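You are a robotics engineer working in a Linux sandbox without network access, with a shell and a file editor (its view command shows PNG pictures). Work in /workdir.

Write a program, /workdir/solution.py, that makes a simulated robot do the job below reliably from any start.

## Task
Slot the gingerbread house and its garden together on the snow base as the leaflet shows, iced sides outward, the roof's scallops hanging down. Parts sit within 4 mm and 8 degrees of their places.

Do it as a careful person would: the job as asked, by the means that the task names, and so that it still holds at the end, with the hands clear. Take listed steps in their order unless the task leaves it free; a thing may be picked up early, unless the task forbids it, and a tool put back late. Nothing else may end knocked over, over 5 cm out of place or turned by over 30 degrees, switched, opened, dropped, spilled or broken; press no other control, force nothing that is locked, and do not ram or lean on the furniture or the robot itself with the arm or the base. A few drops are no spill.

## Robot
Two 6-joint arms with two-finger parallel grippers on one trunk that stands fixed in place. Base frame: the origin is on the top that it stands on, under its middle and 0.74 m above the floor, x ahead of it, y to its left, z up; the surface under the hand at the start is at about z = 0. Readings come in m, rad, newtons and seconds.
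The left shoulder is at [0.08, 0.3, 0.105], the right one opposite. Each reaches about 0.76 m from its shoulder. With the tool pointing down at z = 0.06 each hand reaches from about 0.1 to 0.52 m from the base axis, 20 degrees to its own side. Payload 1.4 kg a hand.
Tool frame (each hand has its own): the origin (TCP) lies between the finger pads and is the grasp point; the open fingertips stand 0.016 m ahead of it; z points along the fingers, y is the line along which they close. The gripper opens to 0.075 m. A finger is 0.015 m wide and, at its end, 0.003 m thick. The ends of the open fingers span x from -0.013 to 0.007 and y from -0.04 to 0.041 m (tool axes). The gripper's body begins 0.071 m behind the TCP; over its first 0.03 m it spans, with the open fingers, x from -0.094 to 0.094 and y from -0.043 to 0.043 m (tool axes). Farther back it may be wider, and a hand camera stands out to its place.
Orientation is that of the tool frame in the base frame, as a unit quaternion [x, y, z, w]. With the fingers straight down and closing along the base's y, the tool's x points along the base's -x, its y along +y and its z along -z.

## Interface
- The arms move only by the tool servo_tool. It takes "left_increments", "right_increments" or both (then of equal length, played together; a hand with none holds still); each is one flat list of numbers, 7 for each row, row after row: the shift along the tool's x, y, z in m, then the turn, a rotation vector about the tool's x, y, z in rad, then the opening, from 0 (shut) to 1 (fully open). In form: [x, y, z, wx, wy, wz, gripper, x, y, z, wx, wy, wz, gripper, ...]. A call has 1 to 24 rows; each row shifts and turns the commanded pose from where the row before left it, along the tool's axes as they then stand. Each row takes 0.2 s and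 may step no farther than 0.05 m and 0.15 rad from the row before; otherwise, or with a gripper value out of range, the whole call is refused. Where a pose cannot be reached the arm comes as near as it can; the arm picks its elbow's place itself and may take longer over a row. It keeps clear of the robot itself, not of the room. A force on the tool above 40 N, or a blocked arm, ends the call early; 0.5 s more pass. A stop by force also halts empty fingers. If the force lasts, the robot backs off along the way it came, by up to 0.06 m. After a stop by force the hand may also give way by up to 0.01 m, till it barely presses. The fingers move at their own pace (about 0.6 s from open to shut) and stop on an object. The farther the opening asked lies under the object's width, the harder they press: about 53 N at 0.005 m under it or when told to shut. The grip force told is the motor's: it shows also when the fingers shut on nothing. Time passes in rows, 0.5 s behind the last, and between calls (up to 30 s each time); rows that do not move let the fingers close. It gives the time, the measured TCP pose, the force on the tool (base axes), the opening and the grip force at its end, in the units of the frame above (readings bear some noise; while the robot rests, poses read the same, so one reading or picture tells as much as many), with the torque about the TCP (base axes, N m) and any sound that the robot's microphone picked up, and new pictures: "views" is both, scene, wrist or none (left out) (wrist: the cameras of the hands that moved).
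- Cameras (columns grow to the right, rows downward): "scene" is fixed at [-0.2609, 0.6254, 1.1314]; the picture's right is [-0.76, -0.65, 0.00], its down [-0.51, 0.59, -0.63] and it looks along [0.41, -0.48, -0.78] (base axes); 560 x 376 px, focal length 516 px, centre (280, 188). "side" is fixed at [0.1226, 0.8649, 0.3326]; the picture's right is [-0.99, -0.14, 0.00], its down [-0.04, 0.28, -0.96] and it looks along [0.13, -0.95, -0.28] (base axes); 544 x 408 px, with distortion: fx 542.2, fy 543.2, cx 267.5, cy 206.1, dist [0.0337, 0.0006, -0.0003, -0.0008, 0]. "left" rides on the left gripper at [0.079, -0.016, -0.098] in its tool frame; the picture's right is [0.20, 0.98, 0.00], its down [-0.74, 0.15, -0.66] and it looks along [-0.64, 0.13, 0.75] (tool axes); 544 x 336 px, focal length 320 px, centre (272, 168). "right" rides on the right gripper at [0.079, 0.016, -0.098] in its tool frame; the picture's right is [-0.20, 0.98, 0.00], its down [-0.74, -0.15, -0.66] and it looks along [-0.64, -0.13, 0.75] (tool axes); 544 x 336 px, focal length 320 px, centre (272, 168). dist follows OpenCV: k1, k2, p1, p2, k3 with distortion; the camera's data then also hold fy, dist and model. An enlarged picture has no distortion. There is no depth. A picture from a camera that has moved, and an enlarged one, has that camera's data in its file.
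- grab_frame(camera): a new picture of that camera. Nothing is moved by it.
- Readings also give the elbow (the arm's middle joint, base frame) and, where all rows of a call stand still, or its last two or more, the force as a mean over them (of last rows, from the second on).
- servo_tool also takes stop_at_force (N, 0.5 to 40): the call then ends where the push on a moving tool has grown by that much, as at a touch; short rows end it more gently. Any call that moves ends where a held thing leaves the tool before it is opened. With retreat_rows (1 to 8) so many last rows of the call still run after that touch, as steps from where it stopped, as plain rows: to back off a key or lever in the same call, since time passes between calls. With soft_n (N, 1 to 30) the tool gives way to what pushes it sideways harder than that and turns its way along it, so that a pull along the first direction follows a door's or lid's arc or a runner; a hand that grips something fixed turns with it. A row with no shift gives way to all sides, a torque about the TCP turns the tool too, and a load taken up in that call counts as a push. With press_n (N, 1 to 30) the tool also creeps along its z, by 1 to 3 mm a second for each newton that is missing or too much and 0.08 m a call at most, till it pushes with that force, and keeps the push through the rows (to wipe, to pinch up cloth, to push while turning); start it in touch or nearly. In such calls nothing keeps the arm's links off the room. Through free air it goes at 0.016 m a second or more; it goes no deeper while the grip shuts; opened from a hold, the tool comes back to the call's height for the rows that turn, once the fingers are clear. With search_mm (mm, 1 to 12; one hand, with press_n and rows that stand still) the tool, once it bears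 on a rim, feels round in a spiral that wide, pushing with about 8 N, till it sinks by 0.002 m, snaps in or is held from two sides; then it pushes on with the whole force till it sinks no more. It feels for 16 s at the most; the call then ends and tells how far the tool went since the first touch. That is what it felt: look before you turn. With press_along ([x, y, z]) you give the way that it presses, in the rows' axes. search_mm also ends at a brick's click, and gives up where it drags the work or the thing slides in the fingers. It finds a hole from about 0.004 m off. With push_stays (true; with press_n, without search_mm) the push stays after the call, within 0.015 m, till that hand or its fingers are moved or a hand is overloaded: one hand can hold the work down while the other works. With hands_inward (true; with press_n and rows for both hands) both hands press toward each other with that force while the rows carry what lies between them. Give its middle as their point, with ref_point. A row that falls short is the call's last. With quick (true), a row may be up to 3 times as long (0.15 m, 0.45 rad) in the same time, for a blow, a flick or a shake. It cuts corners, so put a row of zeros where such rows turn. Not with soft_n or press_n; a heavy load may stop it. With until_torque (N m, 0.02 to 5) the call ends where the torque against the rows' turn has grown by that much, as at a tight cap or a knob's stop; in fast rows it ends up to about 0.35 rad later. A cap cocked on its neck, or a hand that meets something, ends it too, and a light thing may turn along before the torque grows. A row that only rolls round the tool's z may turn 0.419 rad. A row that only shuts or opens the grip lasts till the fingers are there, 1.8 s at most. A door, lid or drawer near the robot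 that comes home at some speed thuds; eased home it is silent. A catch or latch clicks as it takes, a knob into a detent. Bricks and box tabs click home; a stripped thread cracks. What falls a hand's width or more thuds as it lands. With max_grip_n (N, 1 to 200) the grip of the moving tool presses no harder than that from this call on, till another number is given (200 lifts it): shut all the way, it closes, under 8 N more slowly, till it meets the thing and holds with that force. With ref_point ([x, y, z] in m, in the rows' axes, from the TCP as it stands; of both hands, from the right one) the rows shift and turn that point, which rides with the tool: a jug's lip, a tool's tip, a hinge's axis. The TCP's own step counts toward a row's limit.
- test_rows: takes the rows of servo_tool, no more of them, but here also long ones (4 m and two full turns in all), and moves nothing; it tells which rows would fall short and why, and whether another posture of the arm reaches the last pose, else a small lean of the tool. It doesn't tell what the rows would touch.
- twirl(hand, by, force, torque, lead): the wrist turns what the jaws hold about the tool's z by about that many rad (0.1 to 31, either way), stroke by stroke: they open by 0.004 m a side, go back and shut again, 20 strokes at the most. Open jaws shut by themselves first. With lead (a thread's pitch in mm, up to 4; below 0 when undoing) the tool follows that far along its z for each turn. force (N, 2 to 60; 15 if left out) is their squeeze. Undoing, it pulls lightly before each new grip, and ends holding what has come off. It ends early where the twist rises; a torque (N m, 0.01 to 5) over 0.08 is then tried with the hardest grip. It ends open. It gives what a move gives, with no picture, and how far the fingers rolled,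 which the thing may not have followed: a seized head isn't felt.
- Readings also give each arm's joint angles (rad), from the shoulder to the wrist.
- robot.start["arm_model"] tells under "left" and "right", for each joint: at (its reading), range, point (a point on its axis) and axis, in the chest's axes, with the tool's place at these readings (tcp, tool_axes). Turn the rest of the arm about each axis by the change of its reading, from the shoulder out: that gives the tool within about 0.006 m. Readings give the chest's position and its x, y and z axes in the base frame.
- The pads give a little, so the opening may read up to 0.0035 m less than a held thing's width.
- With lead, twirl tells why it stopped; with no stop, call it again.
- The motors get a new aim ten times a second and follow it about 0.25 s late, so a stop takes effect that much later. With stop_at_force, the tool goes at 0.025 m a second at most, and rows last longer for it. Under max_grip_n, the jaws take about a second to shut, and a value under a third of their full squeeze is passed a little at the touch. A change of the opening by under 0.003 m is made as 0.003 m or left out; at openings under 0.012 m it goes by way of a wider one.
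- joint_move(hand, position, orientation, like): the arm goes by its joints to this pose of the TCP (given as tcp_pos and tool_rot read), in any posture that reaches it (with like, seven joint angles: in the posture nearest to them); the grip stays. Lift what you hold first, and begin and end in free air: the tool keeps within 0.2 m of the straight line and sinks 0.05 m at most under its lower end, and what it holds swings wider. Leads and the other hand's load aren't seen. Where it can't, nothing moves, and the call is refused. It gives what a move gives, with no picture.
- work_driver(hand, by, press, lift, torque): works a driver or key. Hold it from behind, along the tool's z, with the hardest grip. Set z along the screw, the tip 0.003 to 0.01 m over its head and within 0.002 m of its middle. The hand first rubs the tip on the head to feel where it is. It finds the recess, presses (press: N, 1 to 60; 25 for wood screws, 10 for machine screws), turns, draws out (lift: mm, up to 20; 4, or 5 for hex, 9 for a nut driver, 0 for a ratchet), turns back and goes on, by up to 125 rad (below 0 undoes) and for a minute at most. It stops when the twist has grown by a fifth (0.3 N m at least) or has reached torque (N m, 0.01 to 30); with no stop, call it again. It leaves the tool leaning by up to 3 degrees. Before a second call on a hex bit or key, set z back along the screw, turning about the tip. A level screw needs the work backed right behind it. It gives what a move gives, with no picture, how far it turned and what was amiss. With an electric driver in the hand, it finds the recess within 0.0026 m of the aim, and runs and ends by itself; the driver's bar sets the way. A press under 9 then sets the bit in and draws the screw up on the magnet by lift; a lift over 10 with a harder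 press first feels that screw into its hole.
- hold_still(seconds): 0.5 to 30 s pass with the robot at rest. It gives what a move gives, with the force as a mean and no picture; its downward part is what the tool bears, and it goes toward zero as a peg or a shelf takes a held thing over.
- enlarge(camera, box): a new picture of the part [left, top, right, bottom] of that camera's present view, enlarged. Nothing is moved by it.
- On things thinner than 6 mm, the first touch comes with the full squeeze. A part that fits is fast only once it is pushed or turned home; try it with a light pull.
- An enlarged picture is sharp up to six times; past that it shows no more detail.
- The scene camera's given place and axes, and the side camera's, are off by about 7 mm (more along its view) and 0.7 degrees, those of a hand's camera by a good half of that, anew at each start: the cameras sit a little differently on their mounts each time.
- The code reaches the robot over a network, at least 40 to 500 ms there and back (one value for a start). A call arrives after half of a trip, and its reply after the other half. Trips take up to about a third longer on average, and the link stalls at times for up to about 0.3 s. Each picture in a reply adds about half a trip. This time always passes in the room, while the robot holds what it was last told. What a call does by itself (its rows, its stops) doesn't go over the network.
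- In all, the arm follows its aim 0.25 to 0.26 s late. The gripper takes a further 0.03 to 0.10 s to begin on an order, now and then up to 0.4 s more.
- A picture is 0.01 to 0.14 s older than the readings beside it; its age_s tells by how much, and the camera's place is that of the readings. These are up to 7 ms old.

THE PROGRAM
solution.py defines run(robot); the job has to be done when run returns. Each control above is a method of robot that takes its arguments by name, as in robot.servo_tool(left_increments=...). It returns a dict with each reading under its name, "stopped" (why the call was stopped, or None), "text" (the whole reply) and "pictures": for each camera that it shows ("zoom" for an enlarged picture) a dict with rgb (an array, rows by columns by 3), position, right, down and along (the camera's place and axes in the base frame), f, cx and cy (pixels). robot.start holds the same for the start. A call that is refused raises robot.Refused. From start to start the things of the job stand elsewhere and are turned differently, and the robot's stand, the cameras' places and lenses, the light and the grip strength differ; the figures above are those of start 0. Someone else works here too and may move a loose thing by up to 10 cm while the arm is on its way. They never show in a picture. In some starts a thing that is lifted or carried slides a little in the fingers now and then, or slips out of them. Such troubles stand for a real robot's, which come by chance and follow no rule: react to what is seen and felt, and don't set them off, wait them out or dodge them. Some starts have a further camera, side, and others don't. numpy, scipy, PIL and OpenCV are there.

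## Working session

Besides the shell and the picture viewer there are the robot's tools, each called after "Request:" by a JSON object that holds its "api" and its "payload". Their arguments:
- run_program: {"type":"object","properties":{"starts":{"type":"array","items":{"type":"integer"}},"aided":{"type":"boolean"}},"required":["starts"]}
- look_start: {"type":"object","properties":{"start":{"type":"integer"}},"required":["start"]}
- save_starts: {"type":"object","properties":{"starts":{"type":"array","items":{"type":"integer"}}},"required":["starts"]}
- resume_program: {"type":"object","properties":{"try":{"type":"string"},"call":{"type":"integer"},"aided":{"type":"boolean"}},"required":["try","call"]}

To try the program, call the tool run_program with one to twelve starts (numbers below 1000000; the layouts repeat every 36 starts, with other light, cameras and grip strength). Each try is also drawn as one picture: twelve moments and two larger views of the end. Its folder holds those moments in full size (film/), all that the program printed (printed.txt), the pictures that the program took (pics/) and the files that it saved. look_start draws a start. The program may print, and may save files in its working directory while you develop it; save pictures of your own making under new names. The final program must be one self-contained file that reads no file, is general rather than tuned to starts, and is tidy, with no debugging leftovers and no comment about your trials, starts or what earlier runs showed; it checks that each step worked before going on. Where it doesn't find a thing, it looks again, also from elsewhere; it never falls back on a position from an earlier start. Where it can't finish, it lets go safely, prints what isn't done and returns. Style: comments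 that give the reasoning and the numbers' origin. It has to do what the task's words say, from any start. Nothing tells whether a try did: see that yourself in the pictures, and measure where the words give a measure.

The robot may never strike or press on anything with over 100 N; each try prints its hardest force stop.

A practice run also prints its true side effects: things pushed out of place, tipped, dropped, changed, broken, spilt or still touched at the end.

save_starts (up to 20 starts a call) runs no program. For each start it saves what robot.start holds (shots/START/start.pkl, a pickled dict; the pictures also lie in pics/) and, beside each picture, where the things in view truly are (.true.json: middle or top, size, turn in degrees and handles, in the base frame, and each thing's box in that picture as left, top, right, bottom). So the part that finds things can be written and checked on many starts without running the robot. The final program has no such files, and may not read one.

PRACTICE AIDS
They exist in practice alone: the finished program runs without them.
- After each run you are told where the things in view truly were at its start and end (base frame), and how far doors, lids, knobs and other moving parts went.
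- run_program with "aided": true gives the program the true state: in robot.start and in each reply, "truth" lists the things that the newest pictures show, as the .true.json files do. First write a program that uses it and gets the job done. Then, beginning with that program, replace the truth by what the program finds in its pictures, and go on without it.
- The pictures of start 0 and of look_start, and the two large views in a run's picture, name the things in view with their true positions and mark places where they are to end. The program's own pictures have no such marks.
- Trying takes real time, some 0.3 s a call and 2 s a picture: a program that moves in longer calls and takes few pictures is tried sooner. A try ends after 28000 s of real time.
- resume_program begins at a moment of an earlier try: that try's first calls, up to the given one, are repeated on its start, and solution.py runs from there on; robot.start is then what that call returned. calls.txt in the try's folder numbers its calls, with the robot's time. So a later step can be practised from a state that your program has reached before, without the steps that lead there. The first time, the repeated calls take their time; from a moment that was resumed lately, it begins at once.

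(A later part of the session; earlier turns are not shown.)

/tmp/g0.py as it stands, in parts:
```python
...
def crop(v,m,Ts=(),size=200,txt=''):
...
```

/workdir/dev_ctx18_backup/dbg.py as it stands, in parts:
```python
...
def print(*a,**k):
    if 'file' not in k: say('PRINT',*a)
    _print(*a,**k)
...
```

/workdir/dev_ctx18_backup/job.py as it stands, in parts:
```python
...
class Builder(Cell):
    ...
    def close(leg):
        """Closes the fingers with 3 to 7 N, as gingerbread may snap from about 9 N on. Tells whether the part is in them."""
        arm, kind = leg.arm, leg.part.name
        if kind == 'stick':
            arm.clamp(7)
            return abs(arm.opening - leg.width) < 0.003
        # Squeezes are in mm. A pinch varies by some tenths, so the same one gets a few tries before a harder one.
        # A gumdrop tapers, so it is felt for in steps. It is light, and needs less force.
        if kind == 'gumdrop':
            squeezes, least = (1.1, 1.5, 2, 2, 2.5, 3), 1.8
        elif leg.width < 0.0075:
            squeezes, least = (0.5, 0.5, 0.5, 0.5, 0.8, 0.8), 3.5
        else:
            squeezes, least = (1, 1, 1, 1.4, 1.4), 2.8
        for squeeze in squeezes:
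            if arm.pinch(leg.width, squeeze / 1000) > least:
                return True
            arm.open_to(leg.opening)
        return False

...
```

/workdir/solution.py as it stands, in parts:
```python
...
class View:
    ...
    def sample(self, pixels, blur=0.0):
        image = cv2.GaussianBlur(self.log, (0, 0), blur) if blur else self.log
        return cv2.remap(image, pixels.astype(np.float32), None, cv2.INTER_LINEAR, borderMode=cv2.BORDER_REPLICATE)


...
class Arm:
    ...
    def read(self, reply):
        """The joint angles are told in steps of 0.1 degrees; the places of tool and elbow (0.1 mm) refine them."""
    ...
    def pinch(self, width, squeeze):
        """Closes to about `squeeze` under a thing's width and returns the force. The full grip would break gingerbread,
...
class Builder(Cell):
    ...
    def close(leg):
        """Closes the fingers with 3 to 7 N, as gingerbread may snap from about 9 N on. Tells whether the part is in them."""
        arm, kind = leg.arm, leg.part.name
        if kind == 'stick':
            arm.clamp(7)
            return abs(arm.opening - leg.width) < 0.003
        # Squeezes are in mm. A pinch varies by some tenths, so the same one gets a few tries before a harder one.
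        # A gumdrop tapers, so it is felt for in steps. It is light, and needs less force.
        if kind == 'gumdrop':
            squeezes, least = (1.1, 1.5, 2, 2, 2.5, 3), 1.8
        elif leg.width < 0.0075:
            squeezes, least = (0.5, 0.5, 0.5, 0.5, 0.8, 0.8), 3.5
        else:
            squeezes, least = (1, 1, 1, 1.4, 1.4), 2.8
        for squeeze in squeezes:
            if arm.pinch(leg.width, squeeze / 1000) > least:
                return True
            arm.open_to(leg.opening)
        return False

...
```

Request:
{"api": "run_program", "payload": {"starts": [35,84099,51534,58091,60695,75128]}}

```text
start 35: the program ran to its end; ended at 3054 s after 1687 calls; force stops 0; side effects: gb man broken; picture: runs/080_start35/film.png
truly, at the start (base frame, m): gingerbread side wall middle [0.24, 0.25, 0.047], turned -90.0 degrees; gingerbread side wall middle [0.31, 0.25, 0.047], turned -90.0 degrees; gingerbread door gable middle [0.4, -0.2, 0.071], turned -90.0 degrees; gingerbread window gable middle [0.475, -0.2, 0.071], turned -90.0 degrees; gingerbread roof panel middle [0.39, 0.25, 0.045], turned -90.0 degrees; gingerbread roof panel middle [0.465, 0.25, 0.045], turned -90.0 degrees; gingerbread ridge strip middle [0.3, 0.392, 0.026], turned -90.0 degrees; gingerbread chimney middle [0.37, -0.149, 0.027], turned -135.0 degrees; gumdrop middle [0.28, -0.381, 0.02], turned -167.0 degrees; peppermint stick middle [0.385, -0.345, 0.042], turned -90.0 degrees; gingerbread fence middle [0.24, -0.155, 0.03], turned -90.0 degrees; gumdrop middle [0.409, -0.39, 0.02], turned -138.0 degrees; peppermint stick middle [0.455, -0.345, 0.042], turned -90.0 degrees; gingerbread fence middle [0.24, -0.245, 0.03], turned -90.0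 degrees; gingerbread fir tree middle [0.32, -0.155, 0.05], turned -90.0 degrees; gingerbread man middle [0.32, -0.24, 0.047], turned -90.0 degrees
truly, at the end (base frame, m): gingerbread side wall middle [0.394, -0.019, 0.052], turned 0.0 degrees; gingerbread side wall middle [0.394, 0.071, 0.052], turned -180.0 degrees; gingerbread door gable middle [0.342, 0.026, 0.086], turned -90.0 degrees; gingerbread window gable middle [0.446, 0.026, 0.086], turned 90.0 degrees; gingerbread roof panel middle [0.395, 0.067, 0.106], turned -180.0 degrees; gingerbread roof panel middle [0.394, -0.015, 0.106], turned 0.0 degrees; gingerbread ridge strip middle [0.394, 0.026, 0.14], turned -90.0 degrees; gingerbread chimney middle [0.394, 0.026, 0.159], turned 90.0 degrees; gumdrop middle [0.424, 0.026, 0.152], turned 158.0 degrees; peppermint stick middle [0.302, 0.05, 0.047], turned -15.0 degrees; gingerbread fence middle [0.238, -0.035, 0.035], turned -90.0 degrees; gumdrop middle [0.362, 0.026, 0.152], turned 134.0 degrees; peppermint stick middle [0.302, -0.001, 0.047], turned 179.0 degrees; gingerbread fence middle [0.238, 0.084, 0.035], turned -90.0 degrees; gingerbread fir tree middle [0.288, 0.097, 0.055], turned -90.0 degrees; gingerbread man middle [7.45, -4.75, -60.705], turned -90.0 degrees
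man: the man is not where it should be
man: no part was found that a hand can take there
man: no part was found that a hand can take there
man: no part was found that a hand can take there
man: no part was found that a hand can take there
Not done: man

start 84099: the program ran to its end; ended at 2043 s after 1208 calls; force stops 0; side effects: none; picture: runs/080_start84099/film.png
truly, at the start (base frame, m): gingerbread side wall middle [0.24, 0.3, 0.047], turned -90.0 degrees; gingerbread side wall middle [0.31, 0.3, 0.047], turned -90.0 degrees; gingerbread door gable middle [0.4, -0.15, 0.071], turned -90.0 degrees; gingerbread window gable middle [0.475, -0.15, 0.071], turned -90.0 degrees; gingerbread roof panel middle [0.39, 0.3, 0.045], turned -90.0 degrees; gingerbread roof panel middle [0.465, 0.3, 0.045], turned -90.0 degrees; gingerbread ridge strip middle [0.3, 0.442, 0.026], turned -90.0 degrees; gingerbread chimney middle [0.368, -0.173, 0.027], turned 64.0 degrees; gumdrop middle [0.331, -0.242, 0.02], turned 91.0 degrees; peppermint stick middle [0.385, -0.295, 0.042], turned -90.0 degrees; gingerbread fence middle [0.24, -0.105, 0.03], turned -90.0 degrees; gumdrop middle [0.295, -0.331, 0.02], turned -34.0 degrees; peppermint stick middle [0.455, -0.295, 0.042], turned -90.0 degrees; gingerbread fence middle [0.24, -0.195, 0.03], turned -90.0 degrees; gingerbread fir tree middle [0.32, -0.105, 0.05], turned -90.0 degrees; gingerbread man middle [0.32, -0.19, 0.047], turned -90.0 degrees
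truly, at the end (base frame, m): gingerbread side wall middle [0.394, 0.121, 0.052], turned -180.0 degrees; gingerbread side wall middle [0.394, 0.031, 0.052], turned 0.0 degrees; gingerbread door gable middle [0.342, 0.076, 0.086], turned -90.0 degrees; gingerbread window gable middle [0.446, 0.076, 0.086], turned 90.0 degrees; gingerbread roof panel middle [0.394, 0.117, 0.106], turned -180.0 degrees; gingerbread roof panel middle [0.394, 0.035, 0.106], turned 0.0 degrees; gingerbread ridge strip middle [0.394, 0.077, 0.14], turned -90.0 degrees; gingerbread chimney middle [0.394, 0.077, 0.159], turned 0.0 degrees; gumdrop middle [0.363, 0.077, 0.152], turned 16.0 degrees; peppermint stick middle [0.301, 0.1, 0.047], turned -15.0 degrees; gingerbread fence middle [0.238, 0.135, 0.035], turned -90.0 degrees; gumdrop middle [0.425, 0.077, 0.152], turned -136.0 degrees; peppermint stick middle [0.301, 0.048, 0.047], turned 165.0 degrees; gingerbread fence middle [0.237, 0.014, 0.035], turned -90.0 degrees; gingerbread fir tree middle [0.288, 0.147, 0.055], turned -90.0 degrees; gingerbread man middle [0.287, 0.002, 0.052], turned -90.0 degrees
chimney: the part has moved
The house and its garden stand.

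start 51534: the program ran to its end; ended at 2571 s after 1403 calls; force stops 0; side effects: none; picture: runs/080_start51534/film.png
truly, at the start (base frame, m): gingerbread side wall middle [0.24, 0.25, 0.047], turned -90.0 degrees; gingerbread side wall middle [0.31, 0.25, 0.047], turned -90.0 degrees; gingerbread door gable middle [0.4, -0.2, 0.071], turned -90.0 degrees; gingerbread window gable middle [0.475, -0.2, 0.071], turned -90.0 degrees; gingerbread roof panel middle [0.39, 0.25, 0.045], turned -90.0 degrees; gingerbread roof panel middle [0.465, 0.25, 0.045], turned -90.0 degrees; gingerbread ridge strip middle [0.3, 0.392, 0.026], turned -90.0 degrees; gingerbread chimney middle [0.439, -0.426, 0.01], turned -6.0 degrees; gumdrop middle [0.195, -0.351, 0.008], turned 83.0 degrees; peppermint stick middle [0.385, -0.345, 0.042], turned -90.0 degrees; gingerbread fence middle [0.24, -0.155, 0.03], turned -90.0 degrees; gumdrop middle [0.523, -0.306, 0.008], turned 101.0 degrees; peppermint stick middle [0.455, -0.345, 0.042], turned -90.0 degrees; gingerbread fence middle [0.24, -0.245, 0.03], turned -90.0 degrees; gingerbread fir tree middle [0.32, -0.155, 0.05], turned -90.0 degrees; gingerbread man middle [0.32, -0.24, 0.047], turned -90.0 degrees
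truly, at the end (base frame, m): gingerbread side wall middle [0.395, -0.019, 0.052], turned 0.0 degrees; gingerbread side wall middle [0.395, 0.071, 0.052], turned -180.0 degrees; gingerbread door gable middle [0.342, 0.026, 0.086], turned -90.0 degrees; gingerbread window gable middle [0.446, 0.026, 0.086], turned 90.0 degrees; gingerbread roof panel middle [0.394, -0.015, 0.106], turned 0.0 degrees; gingerbread roof panel middle [0.394, 0.067, 0.106], turned -180.0 degrees; gingerbread ridge strip middle [0.395, 0.027, 0.14], turned -90.0 degrees; gingerbread chimney middle [0.396, 0.027, 0.159], turned 90.0 degrees; gumdrop middle [0.364, 0.027, 0.152], turned -61.0 degrees; peppermint stick middle [0.302, 0.051, 0.047], turned -150.0 degrees; gingerbread fence middle [0.238, 0.084, 0.035], turned -90.0 degrees; gumdrop middle [0.426, 0.027, 0.152], turned 126.0 degrees; peppermint stick middle [0.302, -0.001, 0.047], turned 171.0 degrees; gingerbread fence middle [0.238, -0.035, 0.035], turned -90.0 degrees; gingerbread fir tree middle [0.288, 0.097, 0.055], turned -90.0 degrees; gingerbread man middle [0.288, -0.048, 0.052], turned -90.0 degrees
left roof: the hand is held up
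back gumdrop: the gumdrop is not where it should be
The house and its garden stand.

start 58091: the program ran to its end; ended at 2288 s after 1343 calls; force stops 0; side effects: none; picture: runs/080_start58091/film.png
truly, at the start (base frame, m): gingerbread side wall middle [0.24, 0.25, 0.047], turned -90.0 degrees; gingerbread side wall middle [0.31, 0.25, 0.047], turned -90.0 degrees; gingerbread door gable middle [0.4, -0.2, 0.071], turned -90.0 degrees; gingerbread window gable middle [0.475, -0.2, 0.071], turned -90.0 degrees; gingerbread roof panel middle [0.39, 0.25, 0.045], turned -90.0 degrees; gingerbread roof panel middle [0.465, 0.25, 0.045], turned -90.0 degrees; gingerbread ridge strip middle [0.3, 0.392, 0.026], turned -90.0 degrees; gingerbread chimney middle [0.366, -0.172, 0.027], turned 116.0 degrees; gumdrop middle [0.294, -0.296, 0.02], turned 148.0 degrees; peppermint stick middle [0.385, -0.345, 0.042], turned -90.0 degrees; gingerbread fence middle [0.24, -0.155, 0.03], turned -90.0 degrees; gumdrop middle [0.436, -0.313, 0.02], turned -126.0 degrees; peppermint stick middle [0.455, -0.345, 0.042], turned -90.0 degrees; gingerbread fence middle [0.24, -0.245, 0.03], turned -90.0 degrees; gingerbread fir tree middle [0.32, -0.155, 0.05], turned -90.0 degrees; gingerbread man middle [0.32, -0.24, 0.047], turned -90.0 degrees
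truly, at the end (base frame, m): gingerbread side wall middle [0.395, -0.019, 0.052], turned 0.0 degrees; gingerbread side wall middle [0.395, 0.071, 0.052], turned -180.0 degrees; gingerbread door gable middle [0.343, 0.026, 0.086], turned -90.0 degrees; gingerbread window gable middle [0.447, 0.026, 0.086], turned 90.0 degrees; gingerbread roof panel middle [0.395, 0.067, 0.106], turned -180.0 degrees; gingerbread roof panel middle [0.394, -0.015, 0.106], turned 0.0 degrees; gingerbread ridge strip middle [0.396, 0.026, 0.14], turned -90.0 degrees; gingerbread chimney middle [0.396, 0.025, 0.159], turned 0.0 degrees; gumdrop middle [0.427, 0.026, 0.152], turned -166.0 degrees; peppermint stick middle [0.302, 0.051, 0.047], turned -150.0 degrees; gingerbread fence middle [0.238, 0.085, 0.035], turned -90.0 degrees; gumdrop middle [0.364, 0.026, 0.152], turned 73.0 degrees; peppermint stick middle [0.734, -0.423, 0.005], turned 154.0 degrees; gingerbread fence middle [0.238, -0.035, 0.035], turned -90.0 degrees; gingerbread fir tree middle [0.288, 0.096, 0.055], turned -90.0 degrees; gingerbread man middle [0.288, -0.047, 0.052], turned -90.0 degrees
right stick: the stick is not where it should be
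right stick: no part was found that a hand can take there
right stick: no part was found that a hand can take there
right stick: no part was found that a hand can take there
right stick: no part was found that a hand can take there
Not done: right stick

start 60695: the program ran to its end; ended at 2648 s after 1617 calls; force stops 0; side effects: none; picture: runs/080_start60695/film.png
truly, at the start (base frame, m): gingerbread side wall middle [0.24, 0.25, 0.047], turned -90.0 degrees; gingerbread side wall middle [0.31, 0.25, 0.047], turned -90.0 degrees; gingerbread door gable middle [0.4, -0.2, 0.071], turned -90.0 degrees; gingerbread window gable middle [0.475, -0.2, 0.071], turned -90.0 degrees; gingerbread roof panel middle [0.39, 0.25, 0.045], turned -90.0 degrees; gingerbread roof panel middle [0.465, 0.25, 0.045], turned -90.0 degrees; gingerbread ridge strip middle [0.3, 0.392, 0.026], turned -90.0 degrees; gingerbread chimney middle [0.37, -0.149, 0.027], turned -135.0 degrees; gumdrop middle [0.28, -0.381, 0.02], turned -167.0 degrees; peppermint stick middle [0.385, -0.345, 0.042], turned -90.0 degrees; gingerbread fence middle [0.24, -0.155, 0.03], turned -90.0 degrees; gumdrop middle [0.409, -0.39, 0.02], turned -138.0 degrees; peppermint stick middle [0.455, -0.345, 0.042], turned -90.0 degrees; gingerbread fence middle [0.24, -0.245, 0.03], turned -90.0 degrees; gingerbread fir tree middle [0.32, -0.155, 0.05], turned -90.0 degrees; gingerbread man middle [0.32, -0.24, 0.047], turned -90.0 degrees
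truly, at the end (base frame, m): gingerbread side wall middle [0.394, -0.019, 0.052], turned 0.0 degrees; gingerbread side wall middle [0.394, 0.071, 0.052], turned -180.0 degrees; gingerbread door gable middle [0.342, 0.026, 0.086], turned -90.0 degrees; gingerbread window gable middle [0.446, 0.026, 0.086], turned 90.0 degrees; gingerbread roof panel middle [0.394, 0.067, 0.106], turned -180.0 degrees; gingerbread roof panel middle [0.394, -0.015, 0.106], turned 0.0 degrees; gingerbread ridge strip middle [0.393, 0.027, 0.14], turned -90.0 degrees; gingerbread chimney middle [0.393, 0.027, 0.159], turned 90.0 degrees; gumdrop middle [0.424, 0.027, 0.152], turned -153.0 degrees; peppermint stick middle [0.303, 0.05, 0.047], turned -15.0 degrees; gingerbread fence middle [0.238, 0.085, 0.035], turned -90.0 degrees; gumdrop middle [0.362, 0.027, 0.152], turned -58.0 degrees; peppermint stick middle [0.302, -0.001, 0.047], turned 180.0 degrees; gingerbread fence middle [0.238, -0.035, 0.035], turned -90.0 degrees; gingerbread fir tree middle [0.288, 0.098, 0.055], turned -90.0 degrees; gingerbread man middle [0.288, -0.048, 0.052], turned -90.0 degrees
The house and its garden stand.

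start 75128: the program ran to its end; ended at 1920 s after 1230 calls; force stops 0; side effects: none; picture: runs/080_start75128/film.png
truly, at the start (base frame, m): gingerbread side wall middle [0.24, 0.25, 0.047], turned -90.0 degrees; gingerbread side wall middle [0.31, 0.25, 0.047], turned -90.0 degrees; gingerbread door gable middle [0.4, -0.2, 0.071], turned -90.0 degrees; gingerbread window gable middle [0.475, -0.2, 0.071], turned -90.0 degrees; gingerbread roof panel middle [0.39, 0.25, 0.045], turned -90.0 degrees; gingerbread roof panel middle [0.465, 0.25, 0.045], turned -90.0 degrees; gingerbread ridge strip middle [0.3, 0.392, 0.026], turned -90.0 degrees; gingerbread chimney middle [0.463, -0.394, 0.027], turned -18.0 degrees; gumdrop middle [0.517, -0.266, 0.008], turned -100.0 degrees; peppermint stick middle [0.385, -0.345, 0.042], turned -90.0 degrees; gingerbread fence middle [0.24, -0.155, 0.03], turned -90.0 degrees; gumdrop middle [0.433, -0.298, 0.02], turned 114.0 degrees; peppermint stick middle [0.455, -0.345, 0.042], turned -90.0 degrees; gingerbread fence middle [0.24, -0.245, 0.03], turned -90.0 degrees; gingerbread fir tree middle [0.32, -0.155, 0.05], turned -90.0 degrees; gingerbread man middle [0.32, -0.24, 0.047], turned -90.0 degrees
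truly, at the end (base frame, m): gingerbread side wall middle [0.395, -0.019, 0.052], turned 0.0 degrees; gingerbread side wall middle [0.395, 0.071, 0.052], turned 180.0 degrees; gingerbread door gable middle [0.342, 0.026, 0.086], turned -90.0 degrees; gingerbread window gable middle [0.446, 0.026, 0.086], turned 90.0 degrees; gingerbread roof panel middle [0.395, 0.067, 0.106], turned 180.0 degrees; gingerbread roof panel middle [0.394, -0.015, 0.106], turned 0.0 degrees; gingerbread ridge strip middle [0.394, 0.027, 0.14], turned -90.0 degrees; gingerbread chimney middle [0.394, 0.027, 0.159], turned 0.0 degrees; gumdrop middle [0.363, 0.027, 0.152], turned -48.0 degrees; peppermint stick middle [0.302, 0.05, 0.047], turned -15.0 degrees; gingerbread fence middle [0.238, 0.084, 0.035], turned -90.0 degrees; gumdrop middle [0.425, 0.027, 0.152], turned -173.0 degrees; peppermint stick middle [0.302, -0.001, 0.047], turned -180.0 degrees; gingerbread fence middle [0.238, -0.035, 0.035], turned -90.0 degrees; gingerbread fir tree middle [0.287, 0.096, 0.055], turned -90.0 degrees; gingerbread man middle [0.288, -0.048, 0.052], turned -90.0 degrees
The house and its garden stand.
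```

```bash
cd /workdir; python3 - <<'E'
from PIL import Image,ImageDraw
import glob,os
def sheet(run,a,b,out):
    f=sorted(glob.glob(f'/workdir/runs/{run}/pics/*.png'),key=lambda p:int(os.path.basename(p).split('_')[0]))
    f=[p for p in f if a<=int(os.path.basename(p).split('_')[0])<=b]
    # keep the first of each group of consecutive pictures and the zooms
    n=lambda p:int(os.path.basename(p).split('_')[0])
    f=[p for i,p in enumerate(f) if i==0 or n(p)-n(f[i-1])>1][:48]
    S=Image.new('RGB',(272*6,168*((len(f)+5)//6)))
    for i,p in enumerate(f):
        m=Image.open(p).convert('RGB').resize((272,168)); ImageDraw.Draw(m).text((3,3),os.path.basename(p),fill=(255,255,0)); S.paste(m,(i%6*272,i//6*168))
    S.save(out,quality=85)
sheet('080_start35',1020,1260,'/tmp/f.jpg'); sheet('080_start58091',760,960,'/tmp/h.jpg')
E
```

```text
(no output)
```

View /tmp/f.jpg

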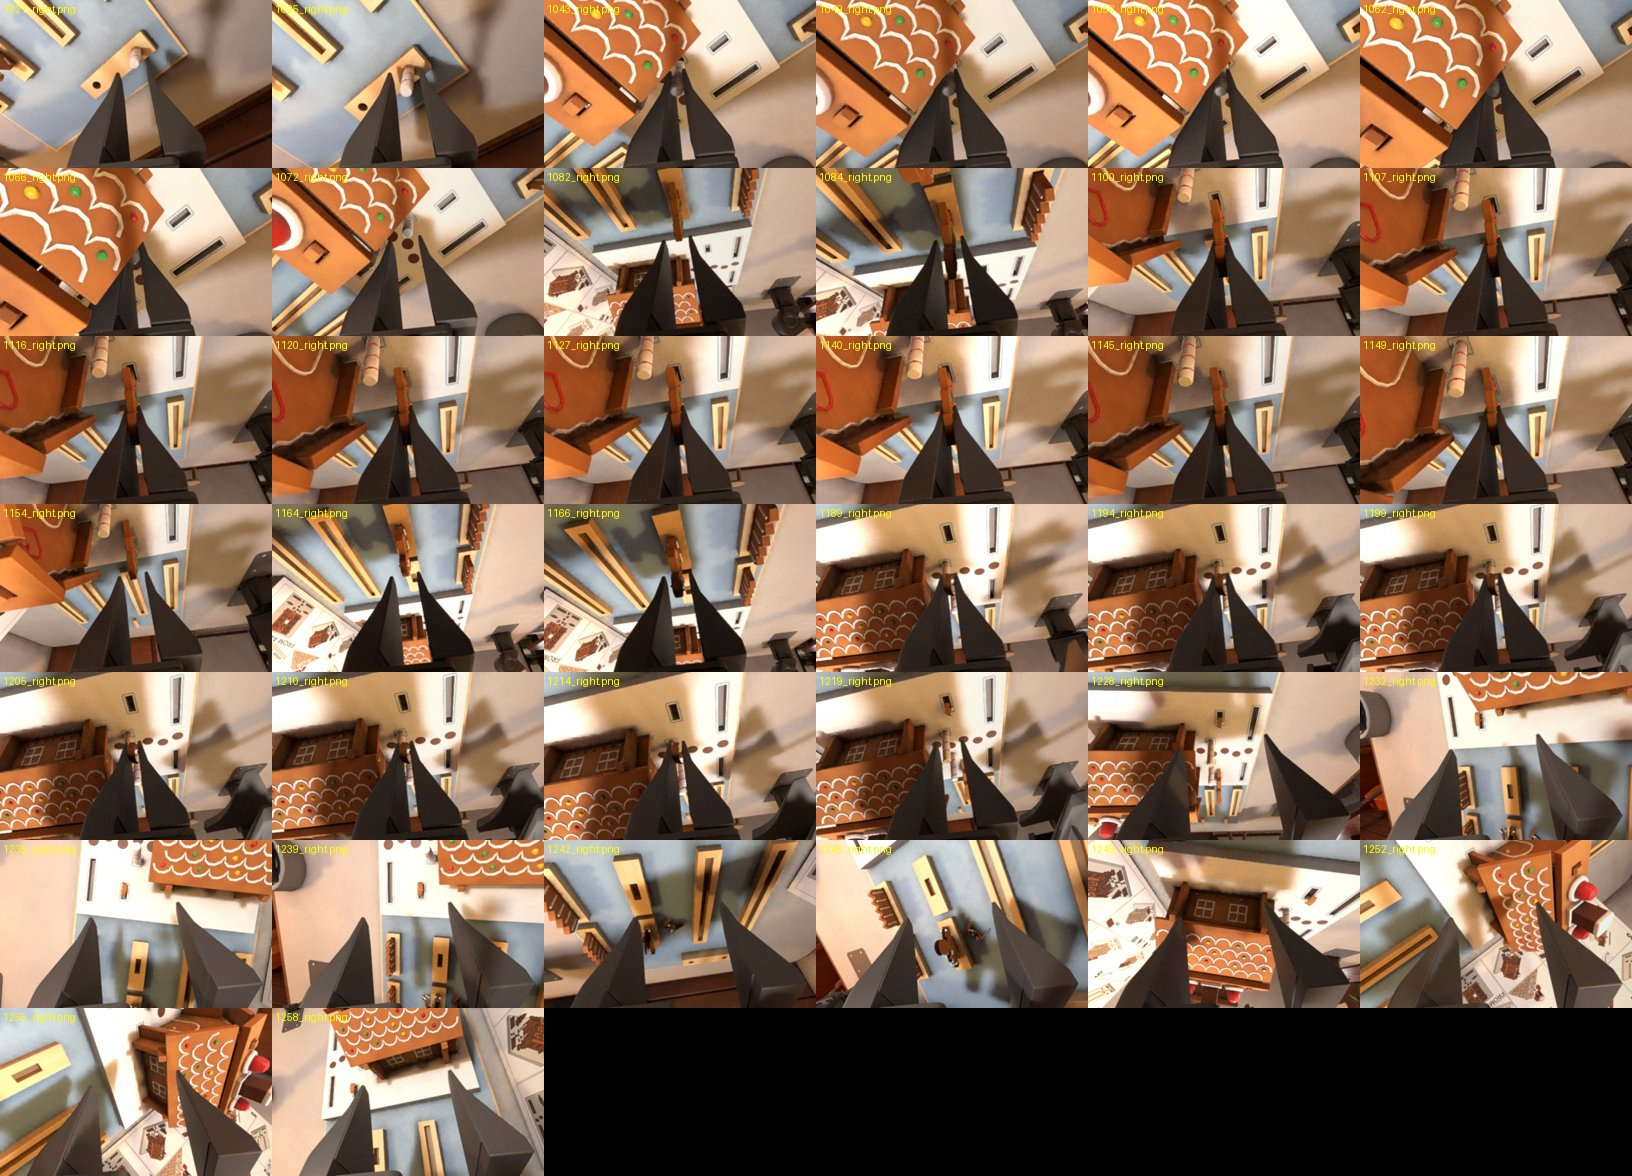

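View /tmp/h.jpg

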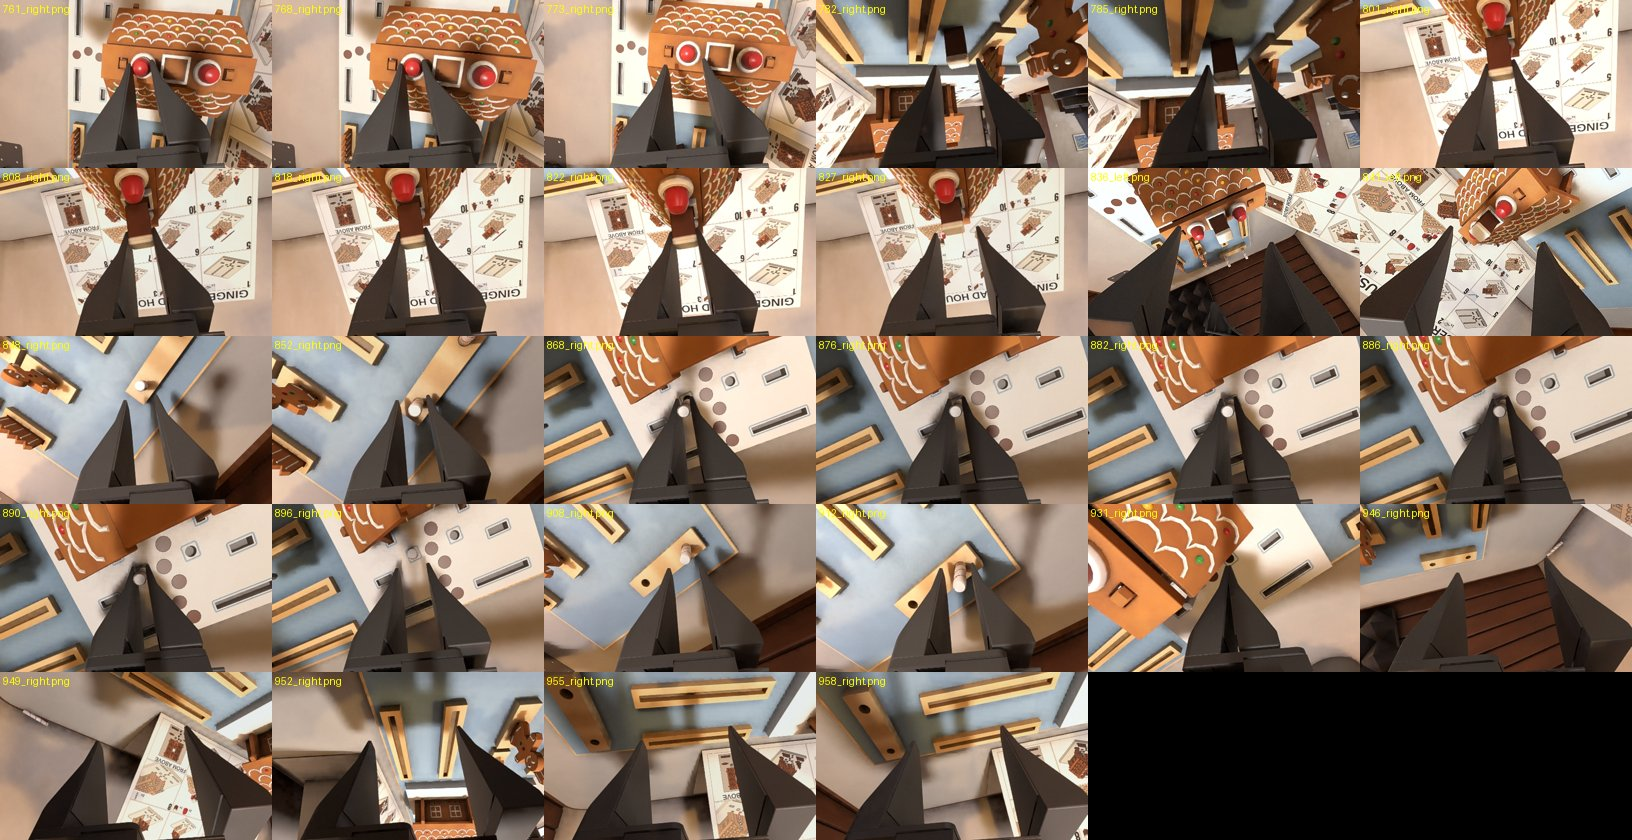

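```bash
cd /workdir; python3 - <<'E'
import glob,os
from PIL import Image
def calls(run,pic,n):
    f=sorted({int(os.path.basename(p).split('_')[0]) for p in glob.glob(f'runs/{run}/pics/*.png')}-{0})
    L=[l.split() for l in open(f'runs/{run}/calls.txt')]
    g=[i for i,l in enumerate(L) if l[3] in('grab_frame','enlarge')]
    i=g[f.index(pic)-len(f)]
    print(run,pic,[(l[3][:5],round(float(l[1])-float(p[1]),1)) for p,l in zip(L[i-4:i+n],L[i-3:i+n+1])])
calls('080_start35',1166,24); calls('080_start35',1084,16); calls('080_start58091',912,20); calls('080_start58091',852,16)
S=Image.new('RGB',(1500,600))
for i,(n,b) in enumerate((('1164_right',(190,0,360,204)),('1166_right',(190,0,360,204)),('1245_right',(200,90,370,294)))):
    S.paste(Image.open(f'runs/080_start35/pics/{n}.png').crop(b).resize((500,600),Image.LANCZOS),(500*i,0))
S.save('/tmp/f.jpg',quality=88)
E
grep -h -i "pinch" runs/07[0-5]*/log.txt | head -5; grep -h -i "pinch" runs/0[67]*/log.txt | wc -l
```

```text
080_start35 1166 [('joint', 0.7), ('grab_', 0.1), ('servo', 2.3), ('grab_', 0.3), ('servo', 0.9), ('servo', 0.8), ('servo', 0.8), ('joint', 0.7), ('servo', 1.2), ('servo', 1.2), ('servo', 0.9), ('servo', 1.2), ('servo', 1.1), ('servo', 1.4), ('servo', 1.2), ('servo', 1.1), ('servo', 1.7), ('servo', 1.7), ('servo', 3.0), ('joint', 0.8), ('servo', 4.2), ('joint', 0.8), ('servo', 6.1), ('servo', 3.3), ('joint', 0.8), ('grab_', 0.1), ('enlar', 0.0), ('grab_', 0.1)]
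080_start35 1084 [('joint', 0.7), ('grab_', 0.1), ('servo', 3.2), ('grab_', 0.0), ('servo', 1.0), ('joint', 0.7), ('servo', 1.0), ('servo', 1.2), ('servo', 1.1), ('servo', 1.2), ('servo', 1.1), ('servo', 1.9), ('servo', 5.7), ('servo', 3.2), ('joint', 0.7), ('servo', 6.5), ('servo', 4.4), ('joint', 0.8), ('grab_', 0.0), ('enlar', 0.1)]
080_start58091 912 [('servo', 0.9), ('servo', 0.8), ('servo', 2.5), ('grab_', 0.1), ('servo', 1.0), ('servo', 0.7), ('joint', 0.8), ('servo', 2.6), ('servo', 2.1), ('servo', 3.0), ('joint', 0.8), ('servo', 3.8), ('joint', 0.8), ('servo', 5.7), ('servo', 5.3), ('servo', 2.8), ('joint', 0.7), ('servo', 11.5), ('servo', 5.4), ('servo', 2.9), ('joint', 0.8), ('grab_', 0.1), ('enlar', 0.1), ('grab_', 0.0)]
080_start58091 852 [('servo', 0.9), ('servo', 0.7), ('servo', 2.6), ('grab_', 0.0), ('servo', 1.0), ('servo', 0.7), ('servo', 0.8), ('joint', 0.7), ('servo', 2.6), ('servo', 2.2), ('servo', 6.0), ('servo', 5.4), ('servo', 5.3), ('servo', 2.9), ('joint', 0.8), ('servo', 8.3), ('servo', 1.0), ('joint', 0.7), ('grab_', 0.1), ('enlar', 0.1)]
[77 189]   > pinch (1) right tcp [239.7 247.7  71.4] [178.9  14.7 -90.3] open 7.0 F1.9 1.90
[79 193]   > pinch (1) right tcp [239.8 247.7  71.6] [179.   14.7 -90.3] open 6.9 F3.8 3.80
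[138 295]   > pinch (1) left tcp [310.  254.7  77.7] [179.9  45.2  89.8] open 6.9 F3.0 3.00
[140 299]   > pinch (1) left tcp [310.1 254.7  77.7] [179.9  45.2  89.8] open 6.9 F5.2 5.20
[224 451]   > pinch (1) right tcp [ 473.9 -195.9   82.7] [179.9  30.2  89.9] open 7.0 F1.4 1.40
963
```

View /tmp/f.jpg

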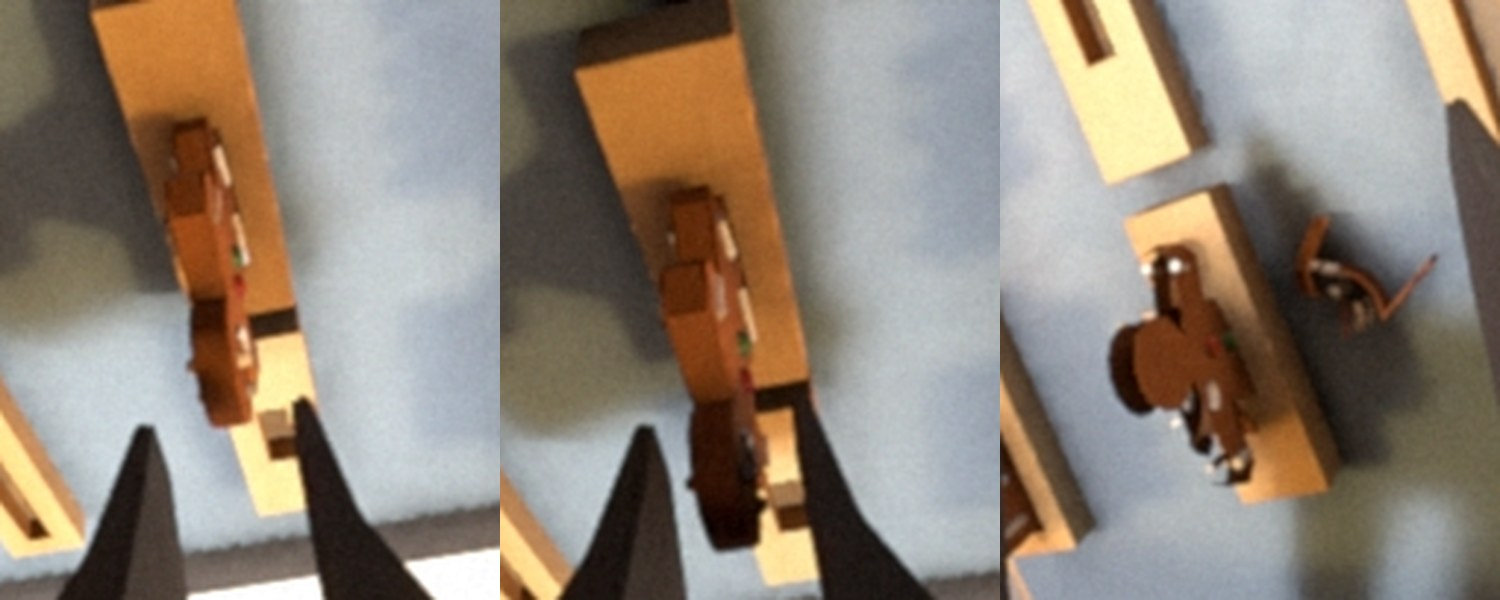

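```bash
cd /workdir; python3 - <<'E'
import glob,re,numpy as np
seqs=[]
for f in sorted(glob.glob('runs/0[567]*/log.txt')):
    if '(0.5, 0.5, 0.5, 0.5, 0.8, 0.8)' not in open(f.replace('log.txt','solution.py')).read(): continue
    last=-9
    for l in open(f):
        m=re.match(r'\[(\d+) \d+\]\s+> pinch.*? (left|right) .*open ([\d.]+) F([\d.]+)',l)
        if m and float(m[3])<7.45:
            if int(m[1])-last>2 or int(m[1])<last: seqs.append([])
            last=int(m[1]); seqs[-1].append(float(m[4]))
print(len(seqs),np.bincount([len(s) for s in seqs]))
for s in seqs:
    if len(s)>=4: print(s)
a=np.array([x for s in seqs for x in s[:4]]); print(np.percentile(a,[0,10,25,50,75,90,99,100]))
E
```

```text
645 [  0 373 183  80   6   0   3]
[0.2, 0.1, 0.1, 0.1, 0.0, 0.0]
[0.1, 0.1, 0.0, 0.1, 0.1, 0.0]
[1.3, 1.2, 2.4, 4.6]
[0.2, 1.5, 2.8, 4.9]
[1.2, 1.8, 3.1, 4.7]
[0.0, 1.9, 3.4, 5.8]
[0.0, 0.0, 0.0, 0.1, 0.1, 0.0]
[0.2, 2.5, 3.2, 4.8]
[0.6, 1.2, 3.3, 4.8]
[0.    0.3   2.1   4.6   5.7   6.4   7.786 9.6  ]
```

```bash
cd /workdir/dev; python3 - <<'E'
s=open('job.py').read()
a="squeezes, least = (0.5, 0.5, 0.5, 0.5, 0.8, 0.8), 3.5"
b="        elif leg.width < 0.0075:\n"
assert a in s and b in s
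s=s.replace(a,"squeezes, least = (0.5,) * 7, 3.5").replace(b,"        elif leg.width < 0.0075:  # on a plate the fingers land up to 1 mm off, so a harder squeeze might snap it\n")
open('job.py','w').write(s)
E
python3 build.py; cd ..; awk 'length>130' solution.py; python3 /tmp/smoke.py; cp solution.py solution_final_v4.py; diff solution_final_v3.py solution.py; python3 - <<'E'
import os,random
used={int(d.split('start')[1].split('_')[0]) for d in os.listdir('runs') if 'start' in d}|{int(d) for d in os.listdir('shots')}
s=random.sample([k for k in range(1000,100000) if k not in used],5)
print(s,[k%36 for k in s])
E
```

```text
2376 lines
[]
2010,2011c2010,2011
<         elif leg.width < 0.0075:
<             squeezes, least = (0.5, 0.5, 0.5, 0.5, 0.8, 0.8), 3.5
---
>         elif leg.width < 0.0075:  # on a plate the fingers land up to 1 mm off, so a harder squeeze might snap it
>             squeezes, least = (0.5,) * 7, 3.5
[87125, 19223, 78998, 19033, 24939] [5, 35, 14, 25, 27]
```

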